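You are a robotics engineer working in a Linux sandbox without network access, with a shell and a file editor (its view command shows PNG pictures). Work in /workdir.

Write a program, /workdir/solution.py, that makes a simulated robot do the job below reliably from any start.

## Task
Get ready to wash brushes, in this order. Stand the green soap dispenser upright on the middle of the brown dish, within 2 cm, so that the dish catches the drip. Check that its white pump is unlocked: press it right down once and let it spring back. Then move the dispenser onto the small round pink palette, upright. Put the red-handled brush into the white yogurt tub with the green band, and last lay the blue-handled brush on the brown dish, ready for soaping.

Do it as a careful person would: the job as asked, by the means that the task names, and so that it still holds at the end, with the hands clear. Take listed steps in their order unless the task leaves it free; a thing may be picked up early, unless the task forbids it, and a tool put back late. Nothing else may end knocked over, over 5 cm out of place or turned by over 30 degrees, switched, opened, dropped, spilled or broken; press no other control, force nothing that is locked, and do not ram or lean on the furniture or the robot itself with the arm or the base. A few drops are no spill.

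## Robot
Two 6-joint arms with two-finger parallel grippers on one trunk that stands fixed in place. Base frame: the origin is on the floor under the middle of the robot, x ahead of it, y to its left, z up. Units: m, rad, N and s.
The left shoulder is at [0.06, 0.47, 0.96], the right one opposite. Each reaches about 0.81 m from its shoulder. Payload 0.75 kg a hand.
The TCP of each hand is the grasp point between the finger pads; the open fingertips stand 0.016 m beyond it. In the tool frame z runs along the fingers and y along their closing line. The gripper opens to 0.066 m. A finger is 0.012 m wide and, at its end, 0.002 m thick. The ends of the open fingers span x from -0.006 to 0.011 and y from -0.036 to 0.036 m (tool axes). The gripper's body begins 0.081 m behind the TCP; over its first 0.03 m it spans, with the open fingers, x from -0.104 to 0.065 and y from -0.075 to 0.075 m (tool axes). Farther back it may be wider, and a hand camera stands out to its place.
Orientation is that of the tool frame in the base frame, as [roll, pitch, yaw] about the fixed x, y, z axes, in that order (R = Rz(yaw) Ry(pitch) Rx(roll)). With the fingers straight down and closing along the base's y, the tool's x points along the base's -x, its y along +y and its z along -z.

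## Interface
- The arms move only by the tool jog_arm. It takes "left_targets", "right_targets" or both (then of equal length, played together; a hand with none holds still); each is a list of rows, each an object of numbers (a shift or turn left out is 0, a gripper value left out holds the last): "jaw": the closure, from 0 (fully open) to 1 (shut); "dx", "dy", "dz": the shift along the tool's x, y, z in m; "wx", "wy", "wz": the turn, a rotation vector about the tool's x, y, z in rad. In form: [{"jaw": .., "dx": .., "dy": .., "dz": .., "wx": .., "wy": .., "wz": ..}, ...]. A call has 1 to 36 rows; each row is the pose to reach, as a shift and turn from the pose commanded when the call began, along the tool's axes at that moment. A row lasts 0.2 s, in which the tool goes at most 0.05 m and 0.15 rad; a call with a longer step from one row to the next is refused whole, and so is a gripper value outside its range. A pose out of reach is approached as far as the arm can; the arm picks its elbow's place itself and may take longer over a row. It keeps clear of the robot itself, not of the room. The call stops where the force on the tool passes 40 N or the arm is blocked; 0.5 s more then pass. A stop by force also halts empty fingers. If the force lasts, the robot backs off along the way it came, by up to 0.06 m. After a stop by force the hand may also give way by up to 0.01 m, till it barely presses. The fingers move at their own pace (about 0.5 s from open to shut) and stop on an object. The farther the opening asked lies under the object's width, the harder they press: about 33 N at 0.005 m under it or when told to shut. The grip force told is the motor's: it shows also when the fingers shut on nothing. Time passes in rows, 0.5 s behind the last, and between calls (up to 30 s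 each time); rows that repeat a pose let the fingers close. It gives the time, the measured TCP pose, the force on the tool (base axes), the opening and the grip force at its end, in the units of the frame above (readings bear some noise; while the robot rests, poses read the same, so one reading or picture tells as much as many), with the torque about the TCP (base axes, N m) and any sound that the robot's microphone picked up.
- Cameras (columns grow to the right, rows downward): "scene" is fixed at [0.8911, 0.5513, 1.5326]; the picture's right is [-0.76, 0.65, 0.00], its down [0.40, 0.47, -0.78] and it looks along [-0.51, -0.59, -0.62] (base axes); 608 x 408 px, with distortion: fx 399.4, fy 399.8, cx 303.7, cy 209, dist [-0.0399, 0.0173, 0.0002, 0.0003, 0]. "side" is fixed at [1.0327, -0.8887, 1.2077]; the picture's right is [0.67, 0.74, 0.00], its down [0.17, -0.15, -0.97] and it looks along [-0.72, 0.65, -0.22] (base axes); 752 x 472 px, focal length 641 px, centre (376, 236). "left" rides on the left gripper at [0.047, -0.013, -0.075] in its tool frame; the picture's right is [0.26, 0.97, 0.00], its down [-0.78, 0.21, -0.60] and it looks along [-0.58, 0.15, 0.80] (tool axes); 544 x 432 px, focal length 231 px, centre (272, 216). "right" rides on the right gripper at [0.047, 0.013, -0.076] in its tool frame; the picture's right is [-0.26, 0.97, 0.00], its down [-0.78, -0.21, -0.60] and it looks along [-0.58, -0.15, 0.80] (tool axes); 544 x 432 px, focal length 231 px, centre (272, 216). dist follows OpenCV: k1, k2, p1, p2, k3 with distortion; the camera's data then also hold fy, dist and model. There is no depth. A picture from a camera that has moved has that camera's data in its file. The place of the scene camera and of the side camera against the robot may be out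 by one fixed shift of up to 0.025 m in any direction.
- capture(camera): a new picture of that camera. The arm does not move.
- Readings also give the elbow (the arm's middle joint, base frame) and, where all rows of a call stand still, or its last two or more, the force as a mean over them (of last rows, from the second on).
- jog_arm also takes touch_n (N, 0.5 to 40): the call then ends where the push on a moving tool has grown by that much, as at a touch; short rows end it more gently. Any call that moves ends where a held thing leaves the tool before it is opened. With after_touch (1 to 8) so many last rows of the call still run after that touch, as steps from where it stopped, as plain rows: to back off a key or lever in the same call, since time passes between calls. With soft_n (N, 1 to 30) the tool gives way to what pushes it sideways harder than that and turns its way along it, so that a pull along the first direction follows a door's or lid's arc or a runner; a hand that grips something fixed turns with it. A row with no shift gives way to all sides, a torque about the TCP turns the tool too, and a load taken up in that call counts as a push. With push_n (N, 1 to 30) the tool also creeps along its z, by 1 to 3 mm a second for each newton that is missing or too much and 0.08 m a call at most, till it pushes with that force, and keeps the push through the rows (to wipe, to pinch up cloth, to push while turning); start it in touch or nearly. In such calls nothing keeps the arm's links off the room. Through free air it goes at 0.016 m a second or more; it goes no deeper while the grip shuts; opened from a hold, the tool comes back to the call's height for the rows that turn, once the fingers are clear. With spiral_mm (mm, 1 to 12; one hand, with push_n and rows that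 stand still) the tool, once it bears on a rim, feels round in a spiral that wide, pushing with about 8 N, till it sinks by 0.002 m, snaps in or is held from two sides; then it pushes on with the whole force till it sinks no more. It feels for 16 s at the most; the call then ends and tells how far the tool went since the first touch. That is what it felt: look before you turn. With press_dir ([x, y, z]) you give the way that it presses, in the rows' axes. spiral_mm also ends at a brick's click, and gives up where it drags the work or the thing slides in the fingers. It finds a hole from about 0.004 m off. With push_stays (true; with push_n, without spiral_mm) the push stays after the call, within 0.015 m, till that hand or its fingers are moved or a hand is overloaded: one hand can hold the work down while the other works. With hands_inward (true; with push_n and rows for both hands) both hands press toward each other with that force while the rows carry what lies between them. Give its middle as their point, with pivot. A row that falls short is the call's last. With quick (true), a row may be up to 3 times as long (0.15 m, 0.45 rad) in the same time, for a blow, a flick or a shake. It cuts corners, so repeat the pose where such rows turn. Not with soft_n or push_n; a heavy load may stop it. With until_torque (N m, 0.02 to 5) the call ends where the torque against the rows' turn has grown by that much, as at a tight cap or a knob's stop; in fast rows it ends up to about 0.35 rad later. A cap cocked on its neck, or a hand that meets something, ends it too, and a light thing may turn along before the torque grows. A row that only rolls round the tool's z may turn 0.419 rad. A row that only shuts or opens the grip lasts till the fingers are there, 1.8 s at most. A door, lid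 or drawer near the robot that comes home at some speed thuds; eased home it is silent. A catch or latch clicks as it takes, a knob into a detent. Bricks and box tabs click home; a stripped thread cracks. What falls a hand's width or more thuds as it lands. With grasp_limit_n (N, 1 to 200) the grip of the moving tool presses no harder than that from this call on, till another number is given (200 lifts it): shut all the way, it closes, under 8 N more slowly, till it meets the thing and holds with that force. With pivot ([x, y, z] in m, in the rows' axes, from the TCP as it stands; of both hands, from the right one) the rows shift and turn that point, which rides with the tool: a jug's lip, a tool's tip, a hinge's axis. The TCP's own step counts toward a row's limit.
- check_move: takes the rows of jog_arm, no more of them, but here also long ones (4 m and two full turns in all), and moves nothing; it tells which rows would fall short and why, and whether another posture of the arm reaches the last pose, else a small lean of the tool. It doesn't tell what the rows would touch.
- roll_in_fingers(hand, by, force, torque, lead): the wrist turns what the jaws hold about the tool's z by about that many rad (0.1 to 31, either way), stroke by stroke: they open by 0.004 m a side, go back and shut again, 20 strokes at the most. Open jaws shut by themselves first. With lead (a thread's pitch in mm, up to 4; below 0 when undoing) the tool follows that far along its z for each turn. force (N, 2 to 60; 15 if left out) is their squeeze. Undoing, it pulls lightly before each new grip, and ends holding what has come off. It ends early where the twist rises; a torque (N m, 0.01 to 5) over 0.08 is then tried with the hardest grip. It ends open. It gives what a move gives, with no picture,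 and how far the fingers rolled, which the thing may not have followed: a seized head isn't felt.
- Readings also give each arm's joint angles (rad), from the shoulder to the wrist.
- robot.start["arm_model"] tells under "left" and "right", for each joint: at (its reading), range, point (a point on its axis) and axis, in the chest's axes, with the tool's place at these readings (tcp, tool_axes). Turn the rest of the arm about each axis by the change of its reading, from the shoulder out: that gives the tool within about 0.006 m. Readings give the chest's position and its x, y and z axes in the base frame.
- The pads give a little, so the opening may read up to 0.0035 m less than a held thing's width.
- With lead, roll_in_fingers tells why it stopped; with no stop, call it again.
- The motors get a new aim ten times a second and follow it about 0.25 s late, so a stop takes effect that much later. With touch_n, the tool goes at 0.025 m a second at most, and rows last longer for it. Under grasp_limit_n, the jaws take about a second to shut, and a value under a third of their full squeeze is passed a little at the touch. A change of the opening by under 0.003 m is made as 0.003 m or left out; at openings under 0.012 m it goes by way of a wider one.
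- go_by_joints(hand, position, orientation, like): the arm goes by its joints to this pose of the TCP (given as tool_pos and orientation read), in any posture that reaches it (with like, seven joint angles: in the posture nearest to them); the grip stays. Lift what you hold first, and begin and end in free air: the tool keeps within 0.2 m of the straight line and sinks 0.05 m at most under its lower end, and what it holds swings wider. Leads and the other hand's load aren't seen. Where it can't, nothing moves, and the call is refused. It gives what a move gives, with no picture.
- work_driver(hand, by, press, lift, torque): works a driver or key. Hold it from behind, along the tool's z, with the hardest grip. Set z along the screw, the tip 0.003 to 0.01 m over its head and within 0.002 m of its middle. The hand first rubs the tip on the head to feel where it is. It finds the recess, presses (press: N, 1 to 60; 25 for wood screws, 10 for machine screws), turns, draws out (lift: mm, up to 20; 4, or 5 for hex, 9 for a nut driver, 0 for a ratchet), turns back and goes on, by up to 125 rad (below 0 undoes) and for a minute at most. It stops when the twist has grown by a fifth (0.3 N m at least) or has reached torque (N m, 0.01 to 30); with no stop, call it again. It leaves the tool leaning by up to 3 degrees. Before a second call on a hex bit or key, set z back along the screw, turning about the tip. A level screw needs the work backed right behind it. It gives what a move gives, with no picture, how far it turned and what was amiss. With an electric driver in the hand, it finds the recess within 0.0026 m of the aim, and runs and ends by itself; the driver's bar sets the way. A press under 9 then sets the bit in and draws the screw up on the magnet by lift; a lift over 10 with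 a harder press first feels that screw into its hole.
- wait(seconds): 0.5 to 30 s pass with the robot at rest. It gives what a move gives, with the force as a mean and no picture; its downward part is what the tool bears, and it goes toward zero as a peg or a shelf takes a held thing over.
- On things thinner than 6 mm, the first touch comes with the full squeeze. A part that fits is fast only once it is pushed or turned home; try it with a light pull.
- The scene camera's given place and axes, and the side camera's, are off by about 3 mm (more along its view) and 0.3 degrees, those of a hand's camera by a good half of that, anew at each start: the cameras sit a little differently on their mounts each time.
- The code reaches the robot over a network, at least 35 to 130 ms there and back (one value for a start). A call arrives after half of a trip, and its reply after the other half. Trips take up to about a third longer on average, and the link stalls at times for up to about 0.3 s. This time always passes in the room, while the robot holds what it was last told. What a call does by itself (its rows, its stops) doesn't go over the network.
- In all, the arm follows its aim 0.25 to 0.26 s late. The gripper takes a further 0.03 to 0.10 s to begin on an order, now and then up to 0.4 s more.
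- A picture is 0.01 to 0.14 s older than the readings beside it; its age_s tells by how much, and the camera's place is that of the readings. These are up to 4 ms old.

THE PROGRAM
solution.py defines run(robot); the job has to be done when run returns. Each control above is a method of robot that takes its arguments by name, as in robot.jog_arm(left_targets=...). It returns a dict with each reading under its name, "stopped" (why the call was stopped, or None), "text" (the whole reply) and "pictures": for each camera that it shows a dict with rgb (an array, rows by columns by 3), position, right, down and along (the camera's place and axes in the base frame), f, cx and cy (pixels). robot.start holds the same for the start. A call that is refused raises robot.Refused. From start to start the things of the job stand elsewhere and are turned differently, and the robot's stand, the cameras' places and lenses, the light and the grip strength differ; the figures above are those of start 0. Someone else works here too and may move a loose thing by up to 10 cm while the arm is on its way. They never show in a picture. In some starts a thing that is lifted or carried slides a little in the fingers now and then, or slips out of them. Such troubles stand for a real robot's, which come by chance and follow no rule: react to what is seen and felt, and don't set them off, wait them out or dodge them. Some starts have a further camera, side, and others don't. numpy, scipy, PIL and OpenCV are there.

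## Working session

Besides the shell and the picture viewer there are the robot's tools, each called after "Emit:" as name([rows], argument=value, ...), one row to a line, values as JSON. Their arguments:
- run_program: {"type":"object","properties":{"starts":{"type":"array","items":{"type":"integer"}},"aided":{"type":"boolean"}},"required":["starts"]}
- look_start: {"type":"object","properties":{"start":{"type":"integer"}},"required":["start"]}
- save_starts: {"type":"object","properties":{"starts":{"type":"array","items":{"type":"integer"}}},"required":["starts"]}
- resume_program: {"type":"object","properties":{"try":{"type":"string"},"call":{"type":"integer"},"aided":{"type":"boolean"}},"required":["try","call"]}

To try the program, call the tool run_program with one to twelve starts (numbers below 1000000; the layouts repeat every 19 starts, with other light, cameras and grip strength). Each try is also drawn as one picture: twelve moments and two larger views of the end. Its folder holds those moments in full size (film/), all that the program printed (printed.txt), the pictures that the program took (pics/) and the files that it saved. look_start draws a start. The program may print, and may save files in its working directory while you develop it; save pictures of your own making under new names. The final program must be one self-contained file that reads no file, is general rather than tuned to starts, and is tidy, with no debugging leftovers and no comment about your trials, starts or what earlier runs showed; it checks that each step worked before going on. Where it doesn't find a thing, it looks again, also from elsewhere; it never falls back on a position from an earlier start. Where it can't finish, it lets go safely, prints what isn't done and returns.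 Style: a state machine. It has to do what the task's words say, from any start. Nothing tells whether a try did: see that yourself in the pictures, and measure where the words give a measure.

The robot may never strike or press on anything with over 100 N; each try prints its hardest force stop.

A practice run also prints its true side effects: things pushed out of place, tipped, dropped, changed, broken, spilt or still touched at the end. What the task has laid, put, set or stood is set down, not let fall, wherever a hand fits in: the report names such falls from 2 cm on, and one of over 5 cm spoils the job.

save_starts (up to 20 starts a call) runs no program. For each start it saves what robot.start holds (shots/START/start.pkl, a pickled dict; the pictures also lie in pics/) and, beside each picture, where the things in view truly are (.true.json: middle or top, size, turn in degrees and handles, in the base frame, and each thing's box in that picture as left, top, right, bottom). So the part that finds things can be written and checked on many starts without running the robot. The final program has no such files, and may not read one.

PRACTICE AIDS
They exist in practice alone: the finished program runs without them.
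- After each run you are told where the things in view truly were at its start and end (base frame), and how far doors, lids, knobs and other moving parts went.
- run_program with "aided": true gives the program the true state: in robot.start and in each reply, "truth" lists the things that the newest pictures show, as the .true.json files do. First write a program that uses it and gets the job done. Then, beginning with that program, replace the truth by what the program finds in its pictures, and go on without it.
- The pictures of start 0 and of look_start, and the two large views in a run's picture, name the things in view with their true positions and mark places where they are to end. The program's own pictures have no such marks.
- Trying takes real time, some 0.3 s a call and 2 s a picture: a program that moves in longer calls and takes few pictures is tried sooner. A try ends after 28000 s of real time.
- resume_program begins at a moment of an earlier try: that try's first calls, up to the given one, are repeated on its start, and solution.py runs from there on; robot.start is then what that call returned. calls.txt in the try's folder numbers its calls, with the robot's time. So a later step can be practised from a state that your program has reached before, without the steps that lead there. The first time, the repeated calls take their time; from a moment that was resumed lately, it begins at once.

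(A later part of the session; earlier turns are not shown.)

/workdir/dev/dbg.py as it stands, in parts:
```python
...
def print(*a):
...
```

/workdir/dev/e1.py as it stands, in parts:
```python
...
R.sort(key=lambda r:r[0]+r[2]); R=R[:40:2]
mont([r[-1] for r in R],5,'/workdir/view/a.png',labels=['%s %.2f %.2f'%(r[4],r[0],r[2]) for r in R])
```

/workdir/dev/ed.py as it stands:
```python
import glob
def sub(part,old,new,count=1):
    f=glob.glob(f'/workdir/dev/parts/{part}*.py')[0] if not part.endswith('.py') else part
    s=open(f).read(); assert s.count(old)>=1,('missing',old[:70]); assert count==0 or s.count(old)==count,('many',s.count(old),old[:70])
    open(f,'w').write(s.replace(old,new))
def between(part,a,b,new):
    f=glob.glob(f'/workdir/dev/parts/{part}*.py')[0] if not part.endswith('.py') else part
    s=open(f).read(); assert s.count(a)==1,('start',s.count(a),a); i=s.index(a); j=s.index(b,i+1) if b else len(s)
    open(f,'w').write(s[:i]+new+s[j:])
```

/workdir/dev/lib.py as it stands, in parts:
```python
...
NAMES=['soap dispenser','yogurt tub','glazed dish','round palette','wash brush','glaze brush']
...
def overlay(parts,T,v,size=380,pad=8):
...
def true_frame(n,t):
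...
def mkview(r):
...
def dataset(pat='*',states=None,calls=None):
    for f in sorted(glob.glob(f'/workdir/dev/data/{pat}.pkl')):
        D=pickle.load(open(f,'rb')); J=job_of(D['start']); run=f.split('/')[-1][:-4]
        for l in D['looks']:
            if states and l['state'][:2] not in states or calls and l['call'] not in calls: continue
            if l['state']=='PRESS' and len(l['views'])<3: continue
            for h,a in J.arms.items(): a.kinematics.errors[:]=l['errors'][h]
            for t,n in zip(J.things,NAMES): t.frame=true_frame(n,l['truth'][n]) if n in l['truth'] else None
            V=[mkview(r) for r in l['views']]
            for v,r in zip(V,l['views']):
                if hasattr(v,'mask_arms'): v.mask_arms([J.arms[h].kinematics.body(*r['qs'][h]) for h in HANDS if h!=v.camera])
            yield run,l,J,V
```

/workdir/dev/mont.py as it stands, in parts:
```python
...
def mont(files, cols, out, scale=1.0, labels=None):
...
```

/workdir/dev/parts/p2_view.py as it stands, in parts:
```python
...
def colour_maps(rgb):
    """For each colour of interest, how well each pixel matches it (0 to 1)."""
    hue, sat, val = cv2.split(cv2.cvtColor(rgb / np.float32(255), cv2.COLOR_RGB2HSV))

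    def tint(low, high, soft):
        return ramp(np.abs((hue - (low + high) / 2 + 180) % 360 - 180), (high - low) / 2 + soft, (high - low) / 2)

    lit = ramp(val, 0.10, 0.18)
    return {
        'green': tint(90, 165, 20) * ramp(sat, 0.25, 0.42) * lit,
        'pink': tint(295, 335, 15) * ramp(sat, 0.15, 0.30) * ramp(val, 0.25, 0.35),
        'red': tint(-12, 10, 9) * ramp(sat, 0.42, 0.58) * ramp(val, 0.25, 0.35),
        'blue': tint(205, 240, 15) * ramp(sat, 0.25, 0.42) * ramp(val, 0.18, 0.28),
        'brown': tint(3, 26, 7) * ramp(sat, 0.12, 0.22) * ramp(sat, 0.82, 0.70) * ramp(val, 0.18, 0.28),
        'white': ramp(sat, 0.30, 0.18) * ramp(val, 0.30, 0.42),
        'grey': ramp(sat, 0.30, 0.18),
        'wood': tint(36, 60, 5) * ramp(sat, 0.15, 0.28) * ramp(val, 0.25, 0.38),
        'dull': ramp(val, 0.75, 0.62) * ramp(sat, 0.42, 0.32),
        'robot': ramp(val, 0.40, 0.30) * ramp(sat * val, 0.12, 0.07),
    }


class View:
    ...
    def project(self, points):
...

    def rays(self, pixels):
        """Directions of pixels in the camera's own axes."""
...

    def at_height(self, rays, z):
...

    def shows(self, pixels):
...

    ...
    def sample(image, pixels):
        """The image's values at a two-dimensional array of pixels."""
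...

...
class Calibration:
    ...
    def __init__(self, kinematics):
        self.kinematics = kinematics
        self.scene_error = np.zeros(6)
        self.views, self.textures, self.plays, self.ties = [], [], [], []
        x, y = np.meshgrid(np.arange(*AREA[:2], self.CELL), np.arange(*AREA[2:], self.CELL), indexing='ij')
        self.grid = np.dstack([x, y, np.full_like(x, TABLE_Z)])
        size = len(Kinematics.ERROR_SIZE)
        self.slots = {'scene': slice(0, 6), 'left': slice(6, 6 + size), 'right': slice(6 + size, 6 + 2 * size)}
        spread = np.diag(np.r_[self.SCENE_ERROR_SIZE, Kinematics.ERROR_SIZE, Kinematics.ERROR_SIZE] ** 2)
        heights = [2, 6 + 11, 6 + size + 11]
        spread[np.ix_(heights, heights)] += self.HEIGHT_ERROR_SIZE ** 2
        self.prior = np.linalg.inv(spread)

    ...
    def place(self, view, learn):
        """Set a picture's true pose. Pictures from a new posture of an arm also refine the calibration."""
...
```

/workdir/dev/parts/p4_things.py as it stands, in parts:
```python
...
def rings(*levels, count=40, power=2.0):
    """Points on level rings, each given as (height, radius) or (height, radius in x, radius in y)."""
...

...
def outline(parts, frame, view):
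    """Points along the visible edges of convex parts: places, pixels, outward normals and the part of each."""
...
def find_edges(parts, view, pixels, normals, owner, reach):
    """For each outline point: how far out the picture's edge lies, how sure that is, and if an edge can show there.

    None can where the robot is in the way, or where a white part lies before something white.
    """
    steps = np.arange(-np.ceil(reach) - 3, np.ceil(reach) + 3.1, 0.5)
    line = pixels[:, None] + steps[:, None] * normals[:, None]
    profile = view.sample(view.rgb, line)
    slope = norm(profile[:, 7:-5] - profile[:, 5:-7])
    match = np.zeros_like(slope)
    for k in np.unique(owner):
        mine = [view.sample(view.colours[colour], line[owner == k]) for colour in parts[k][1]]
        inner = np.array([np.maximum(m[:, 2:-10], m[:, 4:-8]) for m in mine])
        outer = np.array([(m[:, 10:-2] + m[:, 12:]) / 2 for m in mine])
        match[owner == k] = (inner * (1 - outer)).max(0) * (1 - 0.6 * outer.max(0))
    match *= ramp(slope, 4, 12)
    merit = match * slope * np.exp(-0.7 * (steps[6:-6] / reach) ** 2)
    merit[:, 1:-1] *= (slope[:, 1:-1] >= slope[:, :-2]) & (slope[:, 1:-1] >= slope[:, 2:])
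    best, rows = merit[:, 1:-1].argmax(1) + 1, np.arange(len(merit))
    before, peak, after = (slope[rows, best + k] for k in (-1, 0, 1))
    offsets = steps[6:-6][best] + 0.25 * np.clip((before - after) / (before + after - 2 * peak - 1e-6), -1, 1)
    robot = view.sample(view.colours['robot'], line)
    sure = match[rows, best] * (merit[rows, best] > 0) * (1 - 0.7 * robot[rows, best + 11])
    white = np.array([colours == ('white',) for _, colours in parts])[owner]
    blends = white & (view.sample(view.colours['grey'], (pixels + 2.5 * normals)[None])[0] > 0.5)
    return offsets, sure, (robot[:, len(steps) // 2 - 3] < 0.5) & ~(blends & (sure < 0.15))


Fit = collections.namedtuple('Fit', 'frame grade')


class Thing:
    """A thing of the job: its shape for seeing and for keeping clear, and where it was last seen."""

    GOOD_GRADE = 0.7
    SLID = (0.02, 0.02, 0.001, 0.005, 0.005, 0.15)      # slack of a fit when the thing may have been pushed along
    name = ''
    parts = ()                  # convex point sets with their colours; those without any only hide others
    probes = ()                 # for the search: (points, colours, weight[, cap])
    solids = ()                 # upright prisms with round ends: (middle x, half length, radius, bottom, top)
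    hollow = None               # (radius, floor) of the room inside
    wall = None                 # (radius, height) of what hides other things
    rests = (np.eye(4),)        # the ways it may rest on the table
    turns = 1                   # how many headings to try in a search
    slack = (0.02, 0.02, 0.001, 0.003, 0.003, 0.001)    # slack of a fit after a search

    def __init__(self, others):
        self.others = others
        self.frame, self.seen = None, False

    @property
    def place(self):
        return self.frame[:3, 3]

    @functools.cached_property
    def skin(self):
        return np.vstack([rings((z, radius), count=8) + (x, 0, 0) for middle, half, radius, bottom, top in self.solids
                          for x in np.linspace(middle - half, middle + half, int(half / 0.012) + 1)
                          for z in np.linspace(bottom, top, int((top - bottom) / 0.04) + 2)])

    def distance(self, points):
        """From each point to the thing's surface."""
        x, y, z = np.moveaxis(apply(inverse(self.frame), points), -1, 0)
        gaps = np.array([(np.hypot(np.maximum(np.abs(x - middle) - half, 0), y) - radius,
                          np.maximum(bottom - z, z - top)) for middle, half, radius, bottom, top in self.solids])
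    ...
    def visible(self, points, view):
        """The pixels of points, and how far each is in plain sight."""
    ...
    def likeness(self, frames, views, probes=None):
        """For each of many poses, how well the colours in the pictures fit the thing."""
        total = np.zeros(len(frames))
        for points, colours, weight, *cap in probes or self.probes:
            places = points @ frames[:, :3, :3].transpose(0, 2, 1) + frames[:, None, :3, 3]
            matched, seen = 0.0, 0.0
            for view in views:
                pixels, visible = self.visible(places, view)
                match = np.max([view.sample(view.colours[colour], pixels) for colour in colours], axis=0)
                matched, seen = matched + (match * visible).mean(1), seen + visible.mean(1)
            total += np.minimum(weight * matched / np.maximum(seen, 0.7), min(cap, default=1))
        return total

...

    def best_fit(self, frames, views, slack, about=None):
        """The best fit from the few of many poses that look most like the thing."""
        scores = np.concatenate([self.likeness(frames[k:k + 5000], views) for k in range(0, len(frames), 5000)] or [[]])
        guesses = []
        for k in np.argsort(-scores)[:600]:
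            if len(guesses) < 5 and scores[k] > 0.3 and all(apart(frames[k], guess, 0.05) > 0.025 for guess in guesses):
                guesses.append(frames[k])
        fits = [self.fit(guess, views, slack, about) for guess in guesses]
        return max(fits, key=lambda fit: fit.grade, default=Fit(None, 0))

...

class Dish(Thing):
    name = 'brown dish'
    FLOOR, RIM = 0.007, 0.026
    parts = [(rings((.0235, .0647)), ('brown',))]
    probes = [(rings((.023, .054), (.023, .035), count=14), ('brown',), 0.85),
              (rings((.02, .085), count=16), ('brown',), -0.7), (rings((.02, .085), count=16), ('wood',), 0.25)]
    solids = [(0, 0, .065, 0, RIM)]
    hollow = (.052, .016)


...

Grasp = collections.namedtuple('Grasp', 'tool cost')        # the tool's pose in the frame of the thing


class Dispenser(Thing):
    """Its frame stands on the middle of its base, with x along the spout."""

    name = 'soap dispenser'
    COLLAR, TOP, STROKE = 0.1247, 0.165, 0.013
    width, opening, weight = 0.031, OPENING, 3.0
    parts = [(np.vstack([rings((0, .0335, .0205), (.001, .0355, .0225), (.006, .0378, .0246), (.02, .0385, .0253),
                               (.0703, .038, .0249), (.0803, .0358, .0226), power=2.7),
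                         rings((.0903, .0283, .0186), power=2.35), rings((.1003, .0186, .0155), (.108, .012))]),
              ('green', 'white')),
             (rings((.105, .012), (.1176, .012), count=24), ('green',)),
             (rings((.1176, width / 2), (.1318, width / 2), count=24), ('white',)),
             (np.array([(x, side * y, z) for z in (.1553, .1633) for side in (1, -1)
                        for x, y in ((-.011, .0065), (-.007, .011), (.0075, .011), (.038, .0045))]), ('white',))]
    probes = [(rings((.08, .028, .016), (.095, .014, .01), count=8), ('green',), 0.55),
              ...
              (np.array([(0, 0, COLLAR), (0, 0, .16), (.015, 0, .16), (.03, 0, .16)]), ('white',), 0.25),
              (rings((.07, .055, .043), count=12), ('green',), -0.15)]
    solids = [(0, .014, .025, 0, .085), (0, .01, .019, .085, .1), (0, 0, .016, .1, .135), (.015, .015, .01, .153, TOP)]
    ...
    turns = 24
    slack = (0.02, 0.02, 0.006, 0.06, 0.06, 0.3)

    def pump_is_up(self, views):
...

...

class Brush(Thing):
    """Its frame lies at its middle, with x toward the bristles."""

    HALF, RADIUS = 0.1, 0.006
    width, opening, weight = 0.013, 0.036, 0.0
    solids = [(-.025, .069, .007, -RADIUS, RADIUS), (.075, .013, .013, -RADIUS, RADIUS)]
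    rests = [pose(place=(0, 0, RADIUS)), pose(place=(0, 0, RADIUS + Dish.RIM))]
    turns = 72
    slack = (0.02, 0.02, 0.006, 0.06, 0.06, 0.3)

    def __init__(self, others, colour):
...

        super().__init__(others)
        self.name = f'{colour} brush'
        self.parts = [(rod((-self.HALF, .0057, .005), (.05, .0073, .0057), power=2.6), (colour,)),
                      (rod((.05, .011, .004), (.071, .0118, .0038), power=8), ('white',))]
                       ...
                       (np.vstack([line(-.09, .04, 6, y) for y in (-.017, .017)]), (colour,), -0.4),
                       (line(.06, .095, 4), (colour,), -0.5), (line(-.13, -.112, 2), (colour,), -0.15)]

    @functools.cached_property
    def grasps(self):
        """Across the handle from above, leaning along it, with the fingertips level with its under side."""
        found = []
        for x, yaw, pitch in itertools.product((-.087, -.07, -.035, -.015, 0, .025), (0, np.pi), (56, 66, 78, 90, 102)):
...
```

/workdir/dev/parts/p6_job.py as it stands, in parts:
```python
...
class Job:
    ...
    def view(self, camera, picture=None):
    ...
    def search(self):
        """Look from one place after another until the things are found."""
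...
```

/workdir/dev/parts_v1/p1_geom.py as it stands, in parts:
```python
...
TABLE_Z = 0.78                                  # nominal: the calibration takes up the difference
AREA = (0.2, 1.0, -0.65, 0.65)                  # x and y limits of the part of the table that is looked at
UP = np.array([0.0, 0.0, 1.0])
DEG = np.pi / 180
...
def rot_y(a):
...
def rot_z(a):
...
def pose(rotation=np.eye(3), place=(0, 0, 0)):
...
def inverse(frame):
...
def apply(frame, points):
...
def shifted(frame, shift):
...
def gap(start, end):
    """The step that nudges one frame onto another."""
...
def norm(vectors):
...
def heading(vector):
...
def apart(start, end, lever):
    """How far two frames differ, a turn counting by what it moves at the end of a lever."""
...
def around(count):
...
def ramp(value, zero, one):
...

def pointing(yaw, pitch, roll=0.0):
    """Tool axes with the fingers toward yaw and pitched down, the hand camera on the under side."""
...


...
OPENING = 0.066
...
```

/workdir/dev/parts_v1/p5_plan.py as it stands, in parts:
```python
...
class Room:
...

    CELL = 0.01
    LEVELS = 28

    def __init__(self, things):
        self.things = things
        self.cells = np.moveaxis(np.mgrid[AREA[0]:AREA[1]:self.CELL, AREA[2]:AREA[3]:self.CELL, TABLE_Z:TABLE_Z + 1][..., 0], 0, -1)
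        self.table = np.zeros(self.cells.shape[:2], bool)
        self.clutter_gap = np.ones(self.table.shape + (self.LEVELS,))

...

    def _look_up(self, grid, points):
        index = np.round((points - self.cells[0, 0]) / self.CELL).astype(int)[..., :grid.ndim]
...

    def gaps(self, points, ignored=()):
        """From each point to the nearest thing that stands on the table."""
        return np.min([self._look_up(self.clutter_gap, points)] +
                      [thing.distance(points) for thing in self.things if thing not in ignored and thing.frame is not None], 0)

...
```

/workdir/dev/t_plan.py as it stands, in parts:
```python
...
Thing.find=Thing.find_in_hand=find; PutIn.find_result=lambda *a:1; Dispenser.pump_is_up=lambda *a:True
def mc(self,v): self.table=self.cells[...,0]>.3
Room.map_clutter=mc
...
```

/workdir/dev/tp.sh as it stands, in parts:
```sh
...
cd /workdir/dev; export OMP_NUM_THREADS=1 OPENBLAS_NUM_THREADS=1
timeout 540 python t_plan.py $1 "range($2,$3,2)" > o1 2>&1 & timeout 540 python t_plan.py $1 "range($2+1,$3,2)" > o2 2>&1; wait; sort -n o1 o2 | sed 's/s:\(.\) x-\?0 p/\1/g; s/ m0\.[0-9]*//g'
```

```bash
cd /workdir/dev; cat > x.py <<'EOF'
from ed import *
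sub('p2',"tint(295, 335, 15)","tint(295, 345, 10)")
sub('p4','np.maximum(seen, 0.7)','np.maximum(seen, 0.5)')
sub('p4','''Fit = collections.namedtuple('Fit', 'frame grade')
''','''Fit = collections.namedtuple('Fit', 'frame grade')


def prefer(fit, rival):
    """A fit, unless its rival is clearly better."""
    return rival if rival.grade > fit.grade + 0.08 else fit
''')
between('p4',"    GOOD_GRADE = 0.7","    name = ''","""    GOOD_GRADE = 0.62                                   # enough where the thing is expected
    SURE_GRADE = 0.7                                    # needed anywhere else
    SLID = (0.02, 0.02, 0.001, 0.005, 0.005, 0.2)       # slack of a fit for a thing that rests level
    LOOSE = (0.02, 0.02, 0.006, 0.08, 0.08, 0.2)        # and for one that may lean
""")
sub('p4',"""    rests = (np.eye(4),)        # the ways it may rest on the table
    turns = 1                   # how many headings to try in a search
    slack = (0.02, 0.02, 0.001, 0.003, 0.003, 0.001)    # slack of a fit after a search
""","""    rests = (np.eye(4),)        # the ways it may rest on something level
    leanings = ()               # and against something low
    turns = 1                   # how many headings to try in a search
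""")
between('p4',"    def best_fit(","class Dish",'''    def bed(self, spots):
        """The height of what the thing would rest on at spots of the table."""
        return np.full(len(spots), TABLE_Z)

    def at_rest(self, frame):
        """The nearest pose in which the thing rests level."""
        level = pose(rot_z(heading(frame[:, 0])), np.r_[frame[:2, 3], self.bed(frame[None, :2, 3])])
        return min((level @ rest for rest in self.rests), key=lambda rest: apart(rest, frame, 0.1))

    def fit_resting(self, guess, views):
        frame, grade = self.fit(self.at_rest(guess), views, self.SLID)
        return Fit(self.at_rest(frame), grade)

    def best_fit(self, frames, views, fit):
        """The best fit from the few of many poses that look most like the thing."""
        scores = np.concatenate([self.likeness(frames[k:k + 5000], views) for k in range(0, len(frames), 5000)] or [[]])
        guesses = []
        for k in np.argsort(-scores)[:600]:
            if len(guesses) < 5 and scores[k] > 0.3 and all(apart(frames[k], guess, 0.05) > 0.025 for guess in guesses):
                guesses.append(frames[k])
        return max((fit(guess, views) for guess in guesses), key=lambda found: found.grade, default=Fit(None, 0))

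    def candidates(self, views):
        """Poses on the table at which the thing's main colour shows."""
        spots = np.mgrid[AREA[0] + 0.05:AREA[1] - 0.1:0.008, AREA[2] + 0.05:AREA[3] - 0.05:0.008].reshape(2, -1).T
        spots = np.c_[spots, self.bed(spots)]
        middle, found = self.probes[0][0].mean(0), []
        for rest in (*self.rests, *self.leanings):
            rest = shifted(rest, -apply(rest, middle) * [1, 1, 0])
            frames = np.tile(rest, (len(spots), 1, 1))
            frames[:, :3, 3] += spots
            key = [(middle[None], self.probes[0][1], 1)] if self.turns > 1 else self.probes[:1]
            likely = spots[self.likeness(frames, views, key) > 0.3]
            for yaw in around(self.turns):
                found.append(np.tile(pose(rot_z(yaw)) @ rest, (len(likely), 1, 1)))
                found[-1][:, :3, 3] += likely
        return np.concatenate(found)

    def adopt(self, fit):
        self.seen = fit.grade >= self.GOOD_GRADE
        if self.seen:
            self.frame = fit.frame

    def find(self, views, within=0.13):
        """Look for the thing where it was; if that place is in sight and the thing is not surely there, round about."""
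        fit, in_sight = Fit(None, 0), True
        if self.frame is not None:
            fit = self.fit_resting(self.frame, views)
            if fit.grade < self.SURE_GRADE and apart(fit.frame, self.frame, 0.05) > 0.012:
                fit = Fit(None, 0)
            points = apply(self.frame, self.probes[0][0])[None]
            in_sight = sum(self.visible(points, view)[1].mean() for view in views) > 0.5
        if fit.grade < self.SURE_GRADE and (in_sight or not self.seen):
            frames = self.candidates(views)
            if self.frame is not None:
                frames = frames[norm(frames[:, :2, 3] - self.place[:2]) < within]
            other = self.best_fit(frames, views, self.fit_resting)
            if other.grade >= self.SURE_GRADE:
                fit = prefer(fit, other)
        self.adopt(fit)


Grasp = collections.namedtuple('Grasp', 'tool cost')        # the tool's pose in the frame of the thing


class Load(Thing):
    """A thing that gets carried."""

    width, opening, weight = 0.0, OPENING, 0.0      # at the grasp; of the fingers before it; in N
    grasps = ()

    def bed_on(self, base):
        return base.FLOOR

    def bed(self, spots):
        bases = [other for other in self.others if not isinstance(other, Load) and other.frame is not None]
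        return super().bed(spots) + sum(self.bed_on(base) * (norm(spots - base.place[:2]) < 0.04) for base in bases)

    def fit_resting(self, guess, views):
        leaning = self.fit(guess, views, self.LOOSE)
        return prefer(super().fit_resting(leaning.frame, views), leaning)

    def find_in_hand(self, views, tool):
        """Look for the thing between the fingers, where it may have slid or swung."""
        fit_held = functools.partial(self.fit, slack=(0.01, 0.002, 0.01, 0.02, 0.15, 0.02), about=tool)
        fit = fit_held(self.frame, views)
        if fit.grade < self.SURE_GRADE:
            hold, slides = inverse(tool) @ self.frame, np.linspace(-0.04, 0.04, 11)
            frames = [tool @ pose(rot_y(swing), (x, 0, z)) @ hold
                      for swing in np.linspace(-1.2, 1.2, 31) for x in slides for z in slides]
            fit = prefer(fit, self.best_fit(np.array(frames), views, fit_held))
        self.adopt(fit)


''')
sub('p4','''Grasp = collections.namedtuple('Grasp', 'tool cost')        # the tool's pose in the frame of the thing


class Dispenser(Thing):''','''class Dispenser(Load):''')
sub('p4','class Brush(Thing)','class Brush(Load)')
sub('p4',"""    slack = (0.02, 0.02, 0.006, 0.06, 0.06, 0.3)
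""","",2)
sub('p4',"""    rests = [pose(place=(0, 0, RADIUS)), pose(place=(0, 0, RADIUS + Dish.RIM))]
""","""    rests = [pose(place=(0, 0, RADIUS))]
    leanings = [pose(rot_y(side * 10 * DEG), (0, 0, .023)) for side in (1, -1)]
""")
sub('p4',"""    HALF, RADIUS = 0.1, 0.006
""","""    SURE_GRADE = 0.95
    HALF, RADIUS = 0.1, 0.006
""")
sub('p4',"""    COLLAR, TOP, STROKE""","""    SURE_GRADE = 0.8
    COLLAR, TOP, STROKE""")
sub('p4',"""(colour,), -0.15)]

""","""(colour,), -0.15)]

    def bed_on(self, base):
        return base.RIM

""")
EOF
python x.py; cat > e3.py <<'EOF'
"""True grades against best false grades."""
exec(open('lib.py').read())
ks=eval(sys.argv[1]); R={k:[] for k in ks}
for run,l,J,V in dataset(sys.argv[2] if len(sys.argv)>2 else '*'):
  for k in ks:
    t=J.things[k]
    if t.frame is None or l['truth'][NAMES[k]]['tilt']>3 or abs(t.at_rest(t.frame)[2,3]-t.place[2])>.005: continue
    T=t.frame; fit=t.fit_resting(T,V); vis=sum(t.visible(apply(T,t.probes[0][0])[None],v)[1].mean() for v in V)
    F=t.candidates(V); d=norm(F[:,:2,3]-T[:2,3])
    def ff(g,v):
        f=t.fit_resting(g,v); return f if norm(f.frame[:2,3]-T[:2,3])>.03 else Fit(f.frame,0)
    fa=t.best_fit(F[d>(.11 if k>3 else .06)],V,ff); se=t.best_fit(F,V,t.fit_resting)
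    R[k].append((f"{run[1:3]}s{run[9:]}:{l['call']}",fit.grade,apart(fit.frame,T,.05*(k in(0,4,5))),vis,fa.grade,se.grade,1 if se.frame is None else apart(se.frame,T,.05*(k in(0,4,5))),fit.frame[2,2]<.99999))
for k in ks:
    A=np.array([r[1:] for r in R[k]]); P=lambda a,p:np.round(np.percentile(a,p),2)
    print(NAMES[k],len(A),'true',P(A[A[:,2]>.5,0],[0,2,10,50]),'err',P(A[:,1]*1e3,[50,90,99,100]),'false',P(A[:,3],[50,90,98,100]),'search',P(A[A[:,2]>.5,4],[0,2,10,50]),'lean',A[:,6].sum())
    print('  low',[(r[0],round(float(r[1]),2),round(float(r[3]),1)) for r in sorted(R[k],key=lambda r:r[1])[:5]])
    print('  false',[(r[0],round(float(r[4]),2)) for r in sorted(R[k],key=lambda r:-r[4])[:4]])
    print('  wrong',[(r[0],round(float(r[5]),2),round(r[6]*1e3)) for r in R[k] if r[6]>.008 and r[5]>.6][:8],flush=True)
EOF
export OMP_NUM_THREADS=1 OPENBLAS_NUM_THREADS=1
timeout 560 python e3.py "[0,1,2]" > o1 2>&1 & timeout 560 python e3.py "[3,4,5]" > o2 2>&1; wait; cat o1 o2
```

```text
soap dispenser 147 true [0.72 0.75 0.86 0.99] err [ 3.79  6.7  11.59 13.08] false [0.56 0.72 0.84 0.86] search [0.63 0.65 0.84 0.99] lean 0.0
  low [('09s3:193', 0.04, 0.2), ('09s3:197', 0.32, 0.2), ('09s2:120', 0.49, 0.1), ('09s3:87', 0.66, 0.4), ('09s3:103', 0.68, 0.4)]
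  false [('09s6:82', 0.86), ('09s6:89', 0.86), ('09s6:149', 0.85), ('09s6:159', 0.84)]
  wrong [('07s8:88', 1.04, 156), ('07s8:97', 0.95, 150), ('09s0:92', 0.93, 149), ('09s0:106', 1.01, 155), ('09s0:112', 0.91, 152), ('09s0:126', 1.01, 151), ('09s0:133', 0.91, 151), ('09s0:148', 0.95, 134)]
yogurt tub 159 true [0.59 0.68 0.72 0.84] err [ 3.29  4.63  9.09 10.92] false [0.54 0.6  0.65 0.74] search [0.56 0.65 0.72 0.84] lean 0.0
  low [('09s2:7', 0.33, 0.0), ('09s3:7', 0.4, 0.2), ('09s0:148', 0.59, 1.0), ('09s6:143', 0.64, 0.9), ('09s6:149', 0.64, 1.0)]
  false [('09s3:134', 0.74), ('09s3:143', 0.72), ('09s6:26', 0.68), ('09s4:34', 0.65)]
  wrong [('09s4:34', 0.65, 253), ('09s4:62', 0.82, 11)]
glazed dish 159 true [0.71 0.75 0.86 1.1 ] err [2.77 3.83 4.38 4.68] false [0.48 0.58 0.65 0.7 ] search [0.72 0.79 0.87 1.11] lean 0.0
  low [('07s8:125', 0.54, 0.1), ('09s1:7', 0.55, 0.0), ('09s4:57', 0.71, 0.7), ('09s4:39', 0.72, 0.7), ('09s4:19', 0.72, 0.2)]
  false [('09s3:15', 0.7), ('09s0:81', 0.68), ('09s3:127', 0.66), ('09s0:92', 0.65)]
  wrong []
round palette 159 true [0.79 0.82 0.9  1.04] err [ 2.3   4.31  8.29 12.64] false [0.   0.   0.24 0.32] search [0.79 0.84 0.9  1.03] lean 0.0
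  low [('09s3:197', 0.0, 0.0), ('09s3:193', 0.18, 0.1), ('07s8:109', 0.23, 0.1), ('07s8:115', 0.33, 0.1), ('09s0:112', 0.51, 0.3)]
  false [('09s0:34', 0.32), ('09s0:66', 0.3), ('07s8:146', 0.28), ('09s2:90', 0.24)]
  wrong [('07s8:93', 0.79, 8), ('07s8:105', 0.77, 9), ('09s2:111', 0.97, 8)]
wash brush 105 true [0.96 0.97 1.01 1.13] err [2.56 4.15 5.46 5.56] false [0.71 0.84 0.92 0.98] search [0.94 0.98 1.01 1.14] lean 0.0
  low [('09s4:25', 0.95, 0.5), ('09s6:77', 0.96, 1.0), ('09s6:19', 0.97, 1.0), ('09s3:143', 0.97, 2.7), ('09s6:62', 0.98, 1.0)]
  false [('09s4:57', 0.98), ('09s4:39', 0.98), ('09s4:104', 0.92), ('09s4:78', 0.92)]
  wrong []
glaze brush 151 true [0.85 0.97 1.04 1.11] err [ 2.32  6.56 10.31 10.68] false [0.9  1.   1.04 1.08] search [0.63 0.9  1.04 1.11] lean 2.0
  low [('09s3:11', 0.0, 0.0), ('09s2:99', 0.2, 0.0), ('09s6:11', 0.36, 0.0), ('09s0:121', 0.5, 0.2), ('09s4:78', 0.53, 0.2)]
  false [('09s3:157', 1.08), ('09s4:15', 1.05), ('09s0:19', 1.05), ('09s0:106', 1.04)]
  wrong [('07s8:7', 0.91, 401), ('07s8:11', 1.11, 31), ('07s8:15', 1.09, 9), ('07s8:93', 0.92, 332), ('07s8:97', 0.94, 349), ('09s0:19', 1.11, 165), ('09s0:81', 1.1, 165), ('09s0:121', 0.97, 146)]
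```

```bash
cd /workdir/dev; cat > e4.py <<'EOF'
exec(open('lib.py').read())
ims=[];lab=[]
for a in sys.argv[1:]:
    k,run,call,mode=a.split(':'); k=int(k)
    for run,l,J,V in dataset('0'+run.replace('s','_start'),calls=[int(call)]):
        t=J.things[k]; T=t.frame; F=t.candidates(V); d=norm(F[:,:2,3]-T[:2,3])
        def ff(g,v):
            f=t.fit_resting(g,v); return f if norm(f.frame[:2,3]-T[:2,3])>.03 else Fit(f.frame,0)
        f=t.best_fit(F[d>(.11 if k>3 else .06)],V,ff) if mode=='f' else t.best_fit(F,V,t.fit_resting) if mode=='s' else t.fit_resting(T,V)
        print(a,'%.2f'%f.grade,f.frame[:3,3],gap(T,f.frame),[round(float(t.likeness(f.frame[None],V,[p])[0]),2) for p in t.probes])
        for v in V:
            if outline(t.parts,f.frame,v) is not None: ims.append(overlay(t.parts,f.frame,v,300,20)); lab.append(a+v.camera[0])
mont(ims,5,'/workdir/view/a.png',labels=lab)
EOF
python e4.py 5:09s3:157:f 5:09s4:15:f 5:09s0:19:f 5:09s0:19:s 5:07s8:11:s 4:09s4:57:f 0:09s6:82:f 1:09s3:134:f 0:07s8:88:s
```

```text
5:09s3:157:f 1.08 [0.3621 0.1254 0.7884] [-0.0079 -0.1246  0.0024  0.013   0.0338 -1.0399] [0.8, 0.2, 0.0, 0.0, -0.0]
5:09s4:15:f 1.05 [0.351  0.1234 0.7809] [-0.072   0.0974 -0.0051 -0.116  -0.1023 -1.4423] [0.8, 0.25, 0.0, 0.0, -0.11]
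5:09s0:19:f 1.05 [0.6465 0.163  0.8049] [0.2505 0.004  0.0189 0.0934 0.1544 1.314 ] [0.8, 0.25, 0.0, 0.0, -0.15]
5:09s0:19:s 1.11 [0.4105 0.1088 0.786 ] [ 0.0145 -0.0502  0.      0.      0.      3.1345] [0.8, 0.25, -0.01, 0.0, 0.0]
5:07s8:11:s 1.11 [0.3767 0.2061 0.7944] [-0.0003 -0.0249  0.0084 -0.3087 -0.0193  0.0308] [0.77, 0.25, 0.0, 0.0, 0.0]
4:09s4:57:f 0.98 [0.7279 0.3023 0.786 ] [0.2599 0.0593 0.     0.     0.     0.1347] [0.67, 0.25, -0.04, 0.0, 0.0]
0:09s6:82:f 0.86 [ 0.2796 -0.2978  0.805 ] [-0.0854 -0.0818  0.0125 -1.2708 -1.1765 -1.2912] [0.51, 0.22, 0.25, -0.05]
1:09s3:134:f 0.74 [ 0.8882 -0.3696  0.78  ] [ 0.2412 -0.4726  0.      0.      0.      0.0676] [0.7, -0.16, 0.0, 0.32]
0:07s8:88:s 1.04 [ 0.3841 -0.1813  0.792 ] [-0.0019  0.0017 -0.0005  0.      0.      3.1124] [0.46, 0.2, 0.25, -0.03]
```

View /workdir/view/a.png

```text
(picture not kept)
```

```bash
cd /workdir/dev; cat > x.py <<'EOF'
from ed import *
between('p4','''    """For each outline point: how far out''','''    steps = np.arange''','''    """For each outline point: how far out the picture's edge lies, how sure that is, and if it is clear of the robot."""
''')
between('p4','''    white = np.array([colours == ('white',)''','''

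Fit =''','''    return offsets, sure, robot[:, len(steps) // 2 - 3] < 0.5
''')
sub('p1','''UP = np.array''','''CELL = 0.01                                     # maps of the table have one entry for each of CELLS
CELLS = np.moveaxis(np.mgrid[AREA[0]:AREA[1]:CELL, AREA[2]:AREA[3]:CELL, TABLE_Z:TABLE_Z + 1][..., 0], 0, -1)
UP = np.array''')
sub('p1','''def pointing(''','''def look_up(grid, points):
    """The entries of a flat or solid map of the table at points."""
    index = np.round((points - CELLS[0, 0]) / CELL).astype(int)[..., :grid.ndim]
    return grid[tuple(np.moveaxis(np.clip(index, 0, np.array(grid.shape) - 1), -1, 0))]


def pointing(''')
between('p5','    def _look_up','    def gaps','')
sub('p5','self._look_up','look_up',0)
between('p5','        self.cells = np.move','        self.table = np.zeros','')
sub('p5','self.cells','CELLS',0); sub('p5','self.CELL','CELL',0); sub('p5','    CELL = 0.01\n','')
sub('t_plan.py','self.cells','CELLS')
sub('p4','''        self.name = f'{colour} brush'
''','''        self.name, self.colour = f'{colour} brush', colour
''')
sub('p4','''        self.frame, self.seen = None, False
''','''        self.frame, self.seen = None, False
        self.decoys = np.zeros(CELLS.shape[:2], bool)       # where the table itself has the thing's colour
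''')
sub('p4','''        return base.RIM

''','''        return base.RIM

    def map_decoys(self, views):
        """Note where else the handle's colour shows, as on a strip of tape."""
        sights = [self.visible(CELLS, view) for view in views]
        votes = sum((view.sample(view.colours[self.colour], pixels) - 0.4) * visible for view, (pixels, visible) in zip(views, sights))
        self.decoys |= (votes > 0) & (self.distance(CELLS) > 0.012)

    def hidden(self, points, view):
        """Nor can the brush be made out in front of a decoy."""
        sight = points - view.frame[:3, 3]
        behind = points + sight * (TABLE_Z - points[..., 2:]) / np.minimum(sight[..., 2:], -1e-3)
        return super().hidden(points, view) | look_up(self.decoys, behind)

''')
sub('lib.py','''        for l in D['looks']:
''','''        for t,n in zip(J.things,NAMES): t.frame=true_frame(n,D['looks'][3]['truth'][n])
        V=[mkview(r) for l in D['looks'][:4] for r in l['views']]
        for t in J.things[4:]: t.map_decoys(V)
        for l in D['looks']:
''')
sub('e3.py',"    if t.frame is None or","    if t.frame is None or l['state']=='CALIBRATE' or")
EOF
python x.py; export OMP_NUM_THREADS=1 OPENBLAS_NUM_THREADS=1
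timeout 560 python e3.py "[0,1,2]" > o1 2>&1 & timeout 560 python e3.py "[3,4,5]" > o2 2>&1; wait; cat o1 o2
```

```text
soap dispenser 126 true [0.67 0.68 0.78 0.91] err [ 3.99  7.   11.51 13.25] false [0.53 0.68 0.78 0.8 ] search [0.62 0.63 0.78 0.91] lean 0.0
  low [('09s3:193', 0.04, 0.2), ('09s3:197', 0.23, 0.2), ('09s2:120', 0.49, 0.1), ('09s3:103', 0.63, 0.4), ('09s1:63', 0.67, 2.0)]
  false [('09s6:82', 0.8), ('09s4:83', 0.8), ('09s6:89', 0.78), ('09s6:149', 0.78)]
  wrong [('07s8:93', 0.86, 152), ('07s8:97', 0.87, 151), ('07s8:105', 0.87, 151), ('07s8:109', 0.84, 153), ('07s8:125', 0.87, 152), ('09s0:0', 0.92, 150), ('09s0:19', 0.86, 153), ('09s0:86', 0.91, 152)]
yogurt tub 138 true [0.52 0.6  0.67 0.81] err [ 3.32  4.69  8.79 11.29] false [0.47 0.56 0.62 0.68] search [0.46 0.58 0.64 0.81] lean 0.0
  low [('09s0:148', 0.52, 1.0), ('09s4:34', 0.58, 2.9), ('09s0:72', 0.6, 1.0), ('09s0:81', 0.6, 1.0), ('09s0:121', 0.6, 2.1)]
  false [('09s3:143', 0.68), ('09s3:134', 0.68), ('09s6:26', 0.64), ('09s4:25', 0.61)]
  wrong [('09s4:34', 0.6, 260), ('09s4:62', 0.68, 10)]
glazed dish 138 true [0.71 0.75 0.85 1.1 ] err [2.79 3.81 4.42 4.68] false [0.45 0.58 0.65 0.68] search [0.72 0.77 0.84 1.11] lean 0.0
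  low [('07s8:125', 0.54, 0.1), ('09s4:57', 0.71, 0.7), ('09s4:39', 0.72, 0.7), ('09s4:19', 0.72, 0.2), ('09s0:66', 0.73, 0.5)]
  false [('09s0:81', 0.68), ('09s3:127', 0.66), ('09s0:92', 0.65), ('09s3:215', 0.65)]
  wrong []
round palette 138 true [0.79 0.82 0.86 1.  ] err [ 2.37  4.43  8.36 12.64] false [0.   0.   0.25 0.32] search [0.79 0.83 0.89 1.02] lean 0.0
  low [('09s3:197', 0.0, 0.0), ('09s3:193', 0.18, 0.1), ('07s8:109', 0.23, 0.1), ('07s8:115', 0.33, 0.1), ('09s0:112', 0.51, 0.3)]
  false [('09s0:34', 0.32), ('09s0:66', 0.3), ('07s8:146', 0.28), ('09s2:90', 0.24)]
  wrong [('07s8:93', 0.79, 8), ('07s8:105', 0.77, 9), ('09s2:111', 0.97, 8)]
wash brush 84 true [0.94 0.96 0.99 1.12] err [2.53 4.15 5.49 5.56] false [0.67 0.81 0.92 0.96] search [0.92 0.98 0.99 1.14] lean 0.0
  low [('09s3:143', 0.94, 2.7), ('09s4:25', 0.95, 0.5), ('09s6:77', 0.96, 1.0), ('09s6:19', 0.97, 1.0), ('09s6:62', 0.98, 1.0)]
  false [('09s4:57', 0.96), ('09s4:39', 0.95), ('09s3:41', 0.91), ('09s2:62', 0.9)]
  wrong []
glaze brush 130 true [0.86 0.97 1.04 1.11] err [2.34 6.44 9.68 9.94] false [0.6  0.81 0.99 1.1 ] search [0.69 0.91 1.06 1.11] lean 1.0
  low [('09s2:99', 0.2, 0.0), ('09s0:121', 0.51, 0.2), ('09s4:78', 0.54, 0.2), ('09s6:98', 0.59, 0.3), ('09s4:68', 0.86, 0.7)]
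  false [('09s0:142', 1.1), ('09s0:168', 1.02), ('07s8:146', 1.02), ('09s6:164', 0.97)]
  wrong [('09s2:83', 1.07, 13), ('09s3:87', 0.69, 159), ('09s3:157', 0.72, 9), ('09s4:78', 0.67, 133)]
```

```bash
cd /workdir/dev; python e4.py 5:09s0:142:f 5:09s6:164:f 4:09s4:57:f 0:09s0:19:s 0:09s1:63:t 1:09s0:148:t 1:09s4:34:t 1:09s0:72:t | cut -c1-170
```

```text
5:09s0:142:f 1.10 [0.3579 0.1214 0.786 ] [-0.0601  0.0784  0.      0.      0.      0.0962] [0.38, 0.25, 0.0, 0.0, 0.0]
5:09s6:164:f 0.97 [0.3537 0.1227 0.786 ] [-0.2523  0.1677 -0.025   0.      0.     -2.1839] [0.74, 0.25, 0.0, 0.0, -0.15]
4:09s4:57:f 0.96 [0.7261 0.3094 0.786 ] [0.2581 0.0664 0.     0.     0.     0.1303] [0.55, 0.25, -0.02, 0.0, -0.0]
0:09s0:19:s 0.86 [ 0.5502 -0.2857  0.78  ] [-0.0008 -0.0027  0.0005  0.      0.      3.05  ] [0.45, 0.19, 0.25, -0.03]
0:09s1:63:t 0.67 [ 0.5405 -0.2748  0.78  ] [ 0.0025  0.0002  0.0005  0.      0.     -0.1353] [0.45, 0.06, 0.2, -0.04]
1:09s0:148:t 0.52 [0.5721 0.2101 0.78  ] [ 0.0031 -0.0029  0.      0.      0.     -0.1133] [0.53, -0.12, 0.0, 0.01]
1:09s4:34:t 0.58 [0.57   0.1343 0.78  ] [0.002  0.0013 0.     0.     0.     0.1061] [0.7, -0.09, 0.0, 0.01]
1:09s0:72:t 0.60 [0.5717 0.2109 0.78  ] [ 0.0027 -0.0021  0.      0.      0.     -0.0084] [0.7, -0.14, 0.0, 0.02]
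```

View /workdir/view/a.png

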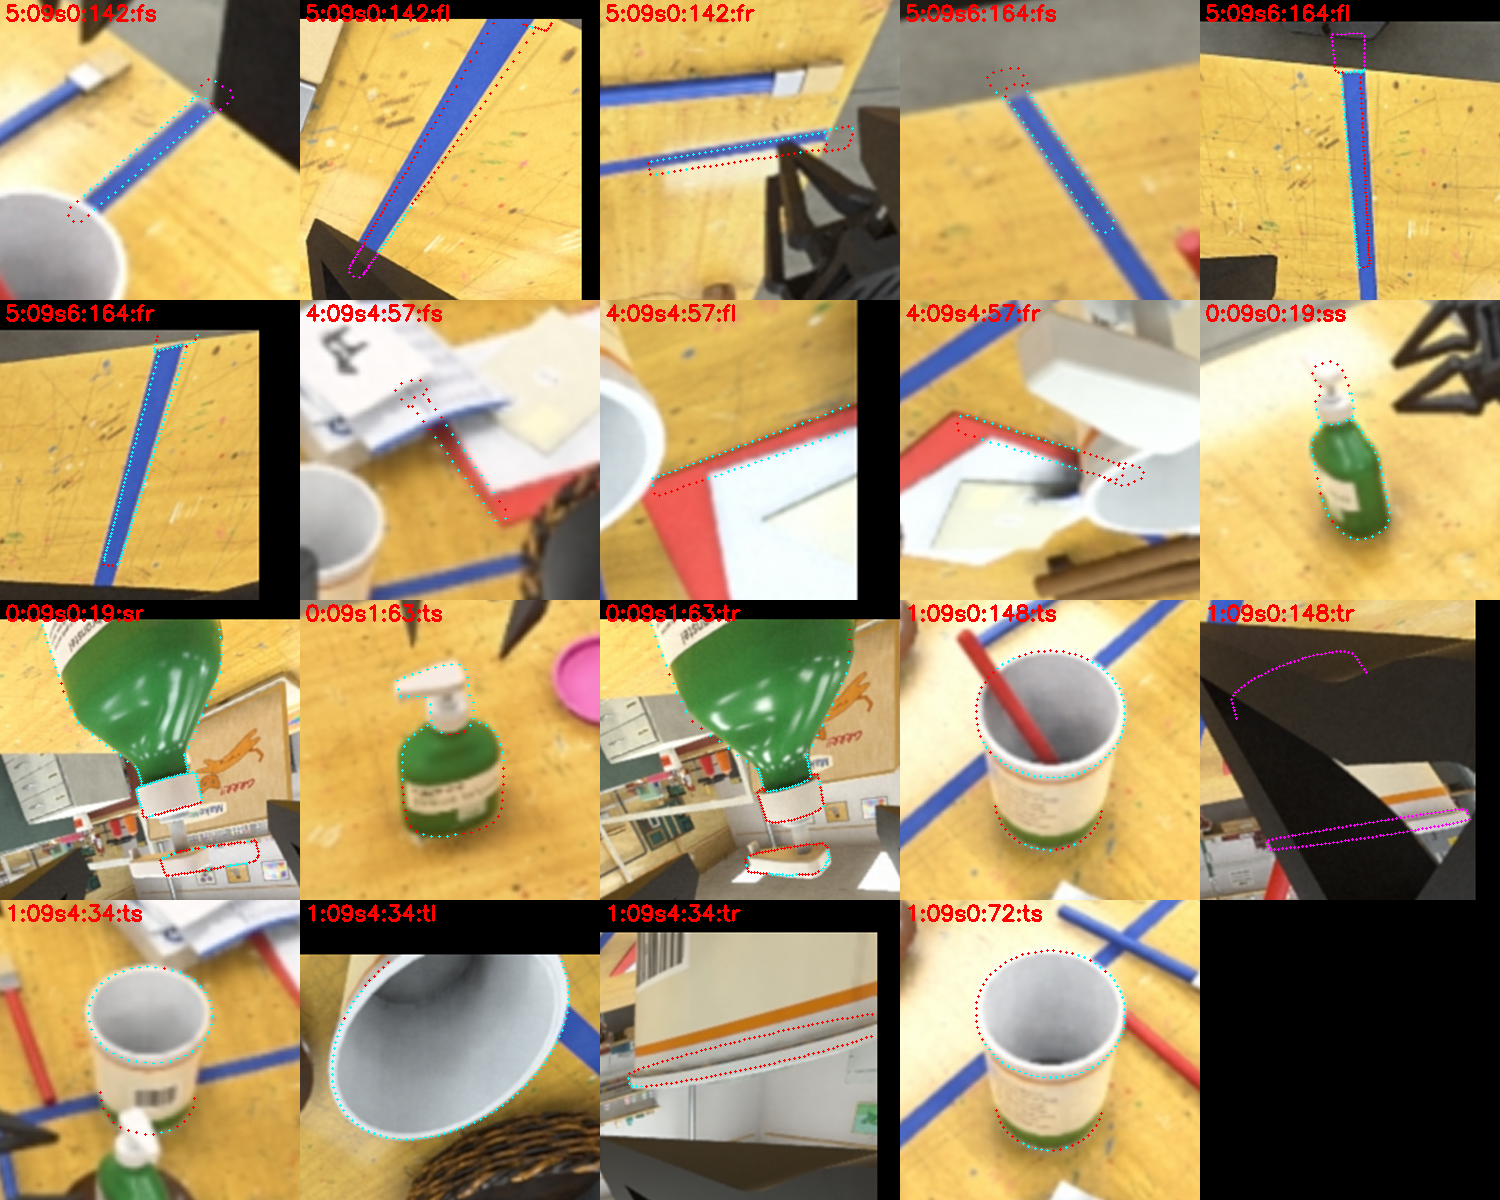

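```bash
cd /workdir/dev; cat > x.py <<'EOF'
from ed import *
between('p4','''        self.decoys |= (votes''','''    @functools.cached_property
    def grasps(self):
        """Across''','''        self.decoys |= ndimage.binary_dilation((votes > 0) & (self.distance(CELLS) > 0.015))

    def fit_resting(self, guess, views):
        """A handle that lies all along in front of decoys is doubted."""
        frame, grade = super().fit_resting(guess, views)
        handle, masked, seen = apply(frame, self.probes[0][0])[None], 0.0, 1e-6
        for view in views:
            pixels, visible = self.visible(handle, view)
            masked += (look_up(self.decoys, view.at_height(view.rays(pixels), TABLE_Z)) * visible).sum()
            seen += visible.sum()
        return Fit(frame, grade - 0.3 * ramp(masked / seen, 0.6, 0.9))

''')
between('p4','''            frames = self.candidates(views)
            if self.frame is not None:''','''            if other.grade >= self.SURE_GRADE''','''            other = self.search(views, within)
''')
sub('p4','''    def adopt(self, fit):''','''    def search(self, views, within):
        """The best fit within a distance of where the thing was; in doubt, it has not been turned round."""
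        frames = self.candidates(views)
        if self.frame is None:
            return self.best_fit(frames, views, self.fit_resting)
        frames = frames[norm(frames[:, :2, 3] - self.place[:2]) < within]
        alike = frames[:, :3, 0] @ self.frame[:3, 0] > 0
        return prefer(*(self.best_fit(frames[chosen], views, self.fit_resting) for chosen in (alike, ~alike)))

    def adopt(self, fit):''')
sub('p4','''              (rings((.07, .055, .043), count=12), ('green',), -0.15)]''','''              (np.array([(-.022, 0, .16), (-.032, 0, .16)]), ('white',), -0.06),
              (rings((.07, .055, .043), count=12), ('green',), -0.15)]''')
EOF
python x.py; cat > x2.py <<'EOF'
exec(open('lib.py').read())
for run,l,J,V in dataset(calls=[0]):
    t=J.things[1]; v=V[0]; T=t.fit_resting(t.frame,V[:1]).frame; d=v.frame[:3,3]-t.place; a=heading(d)+np.linspace(-.6,.6,5)
    P=T[:3,3]+np.c_[.045*np.cos(a),.045*np.sin(a),np.full(5,.013)]
    hsv=cv2.cvtColor(v.sample(v.rgb,v.project(P)[None])/255,cv2.COLOR_RGB2HSV)[0]; print(run,np.round(hsv.T,2).tolist().__repr__()[:0],np.round(hsv[:,0]),np.round(hsv[:,1:].mean(0),2))
EOF
python x2.py
```

```text
007_start8  [46. 52. 53. 51. 47.] [0.54 0.53]
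009_start0  [66. 72. 74. 69. 65.] [0.58 0.41]
009_start1  [88. 80. 88. 69. 61.] [0.47 0.39]
009_start2  [73. 64. 68. 69. 62.] [0.63 0.41]
009_start3  [ 53.  60. 189. 190. 200.] [0.23 0.52]
009_start4  [69. 76. 80. 76. 70.] [0.61 0.41]
009_start6  [70. 69. 36. 34. 66.] [0.54 0.41]
```

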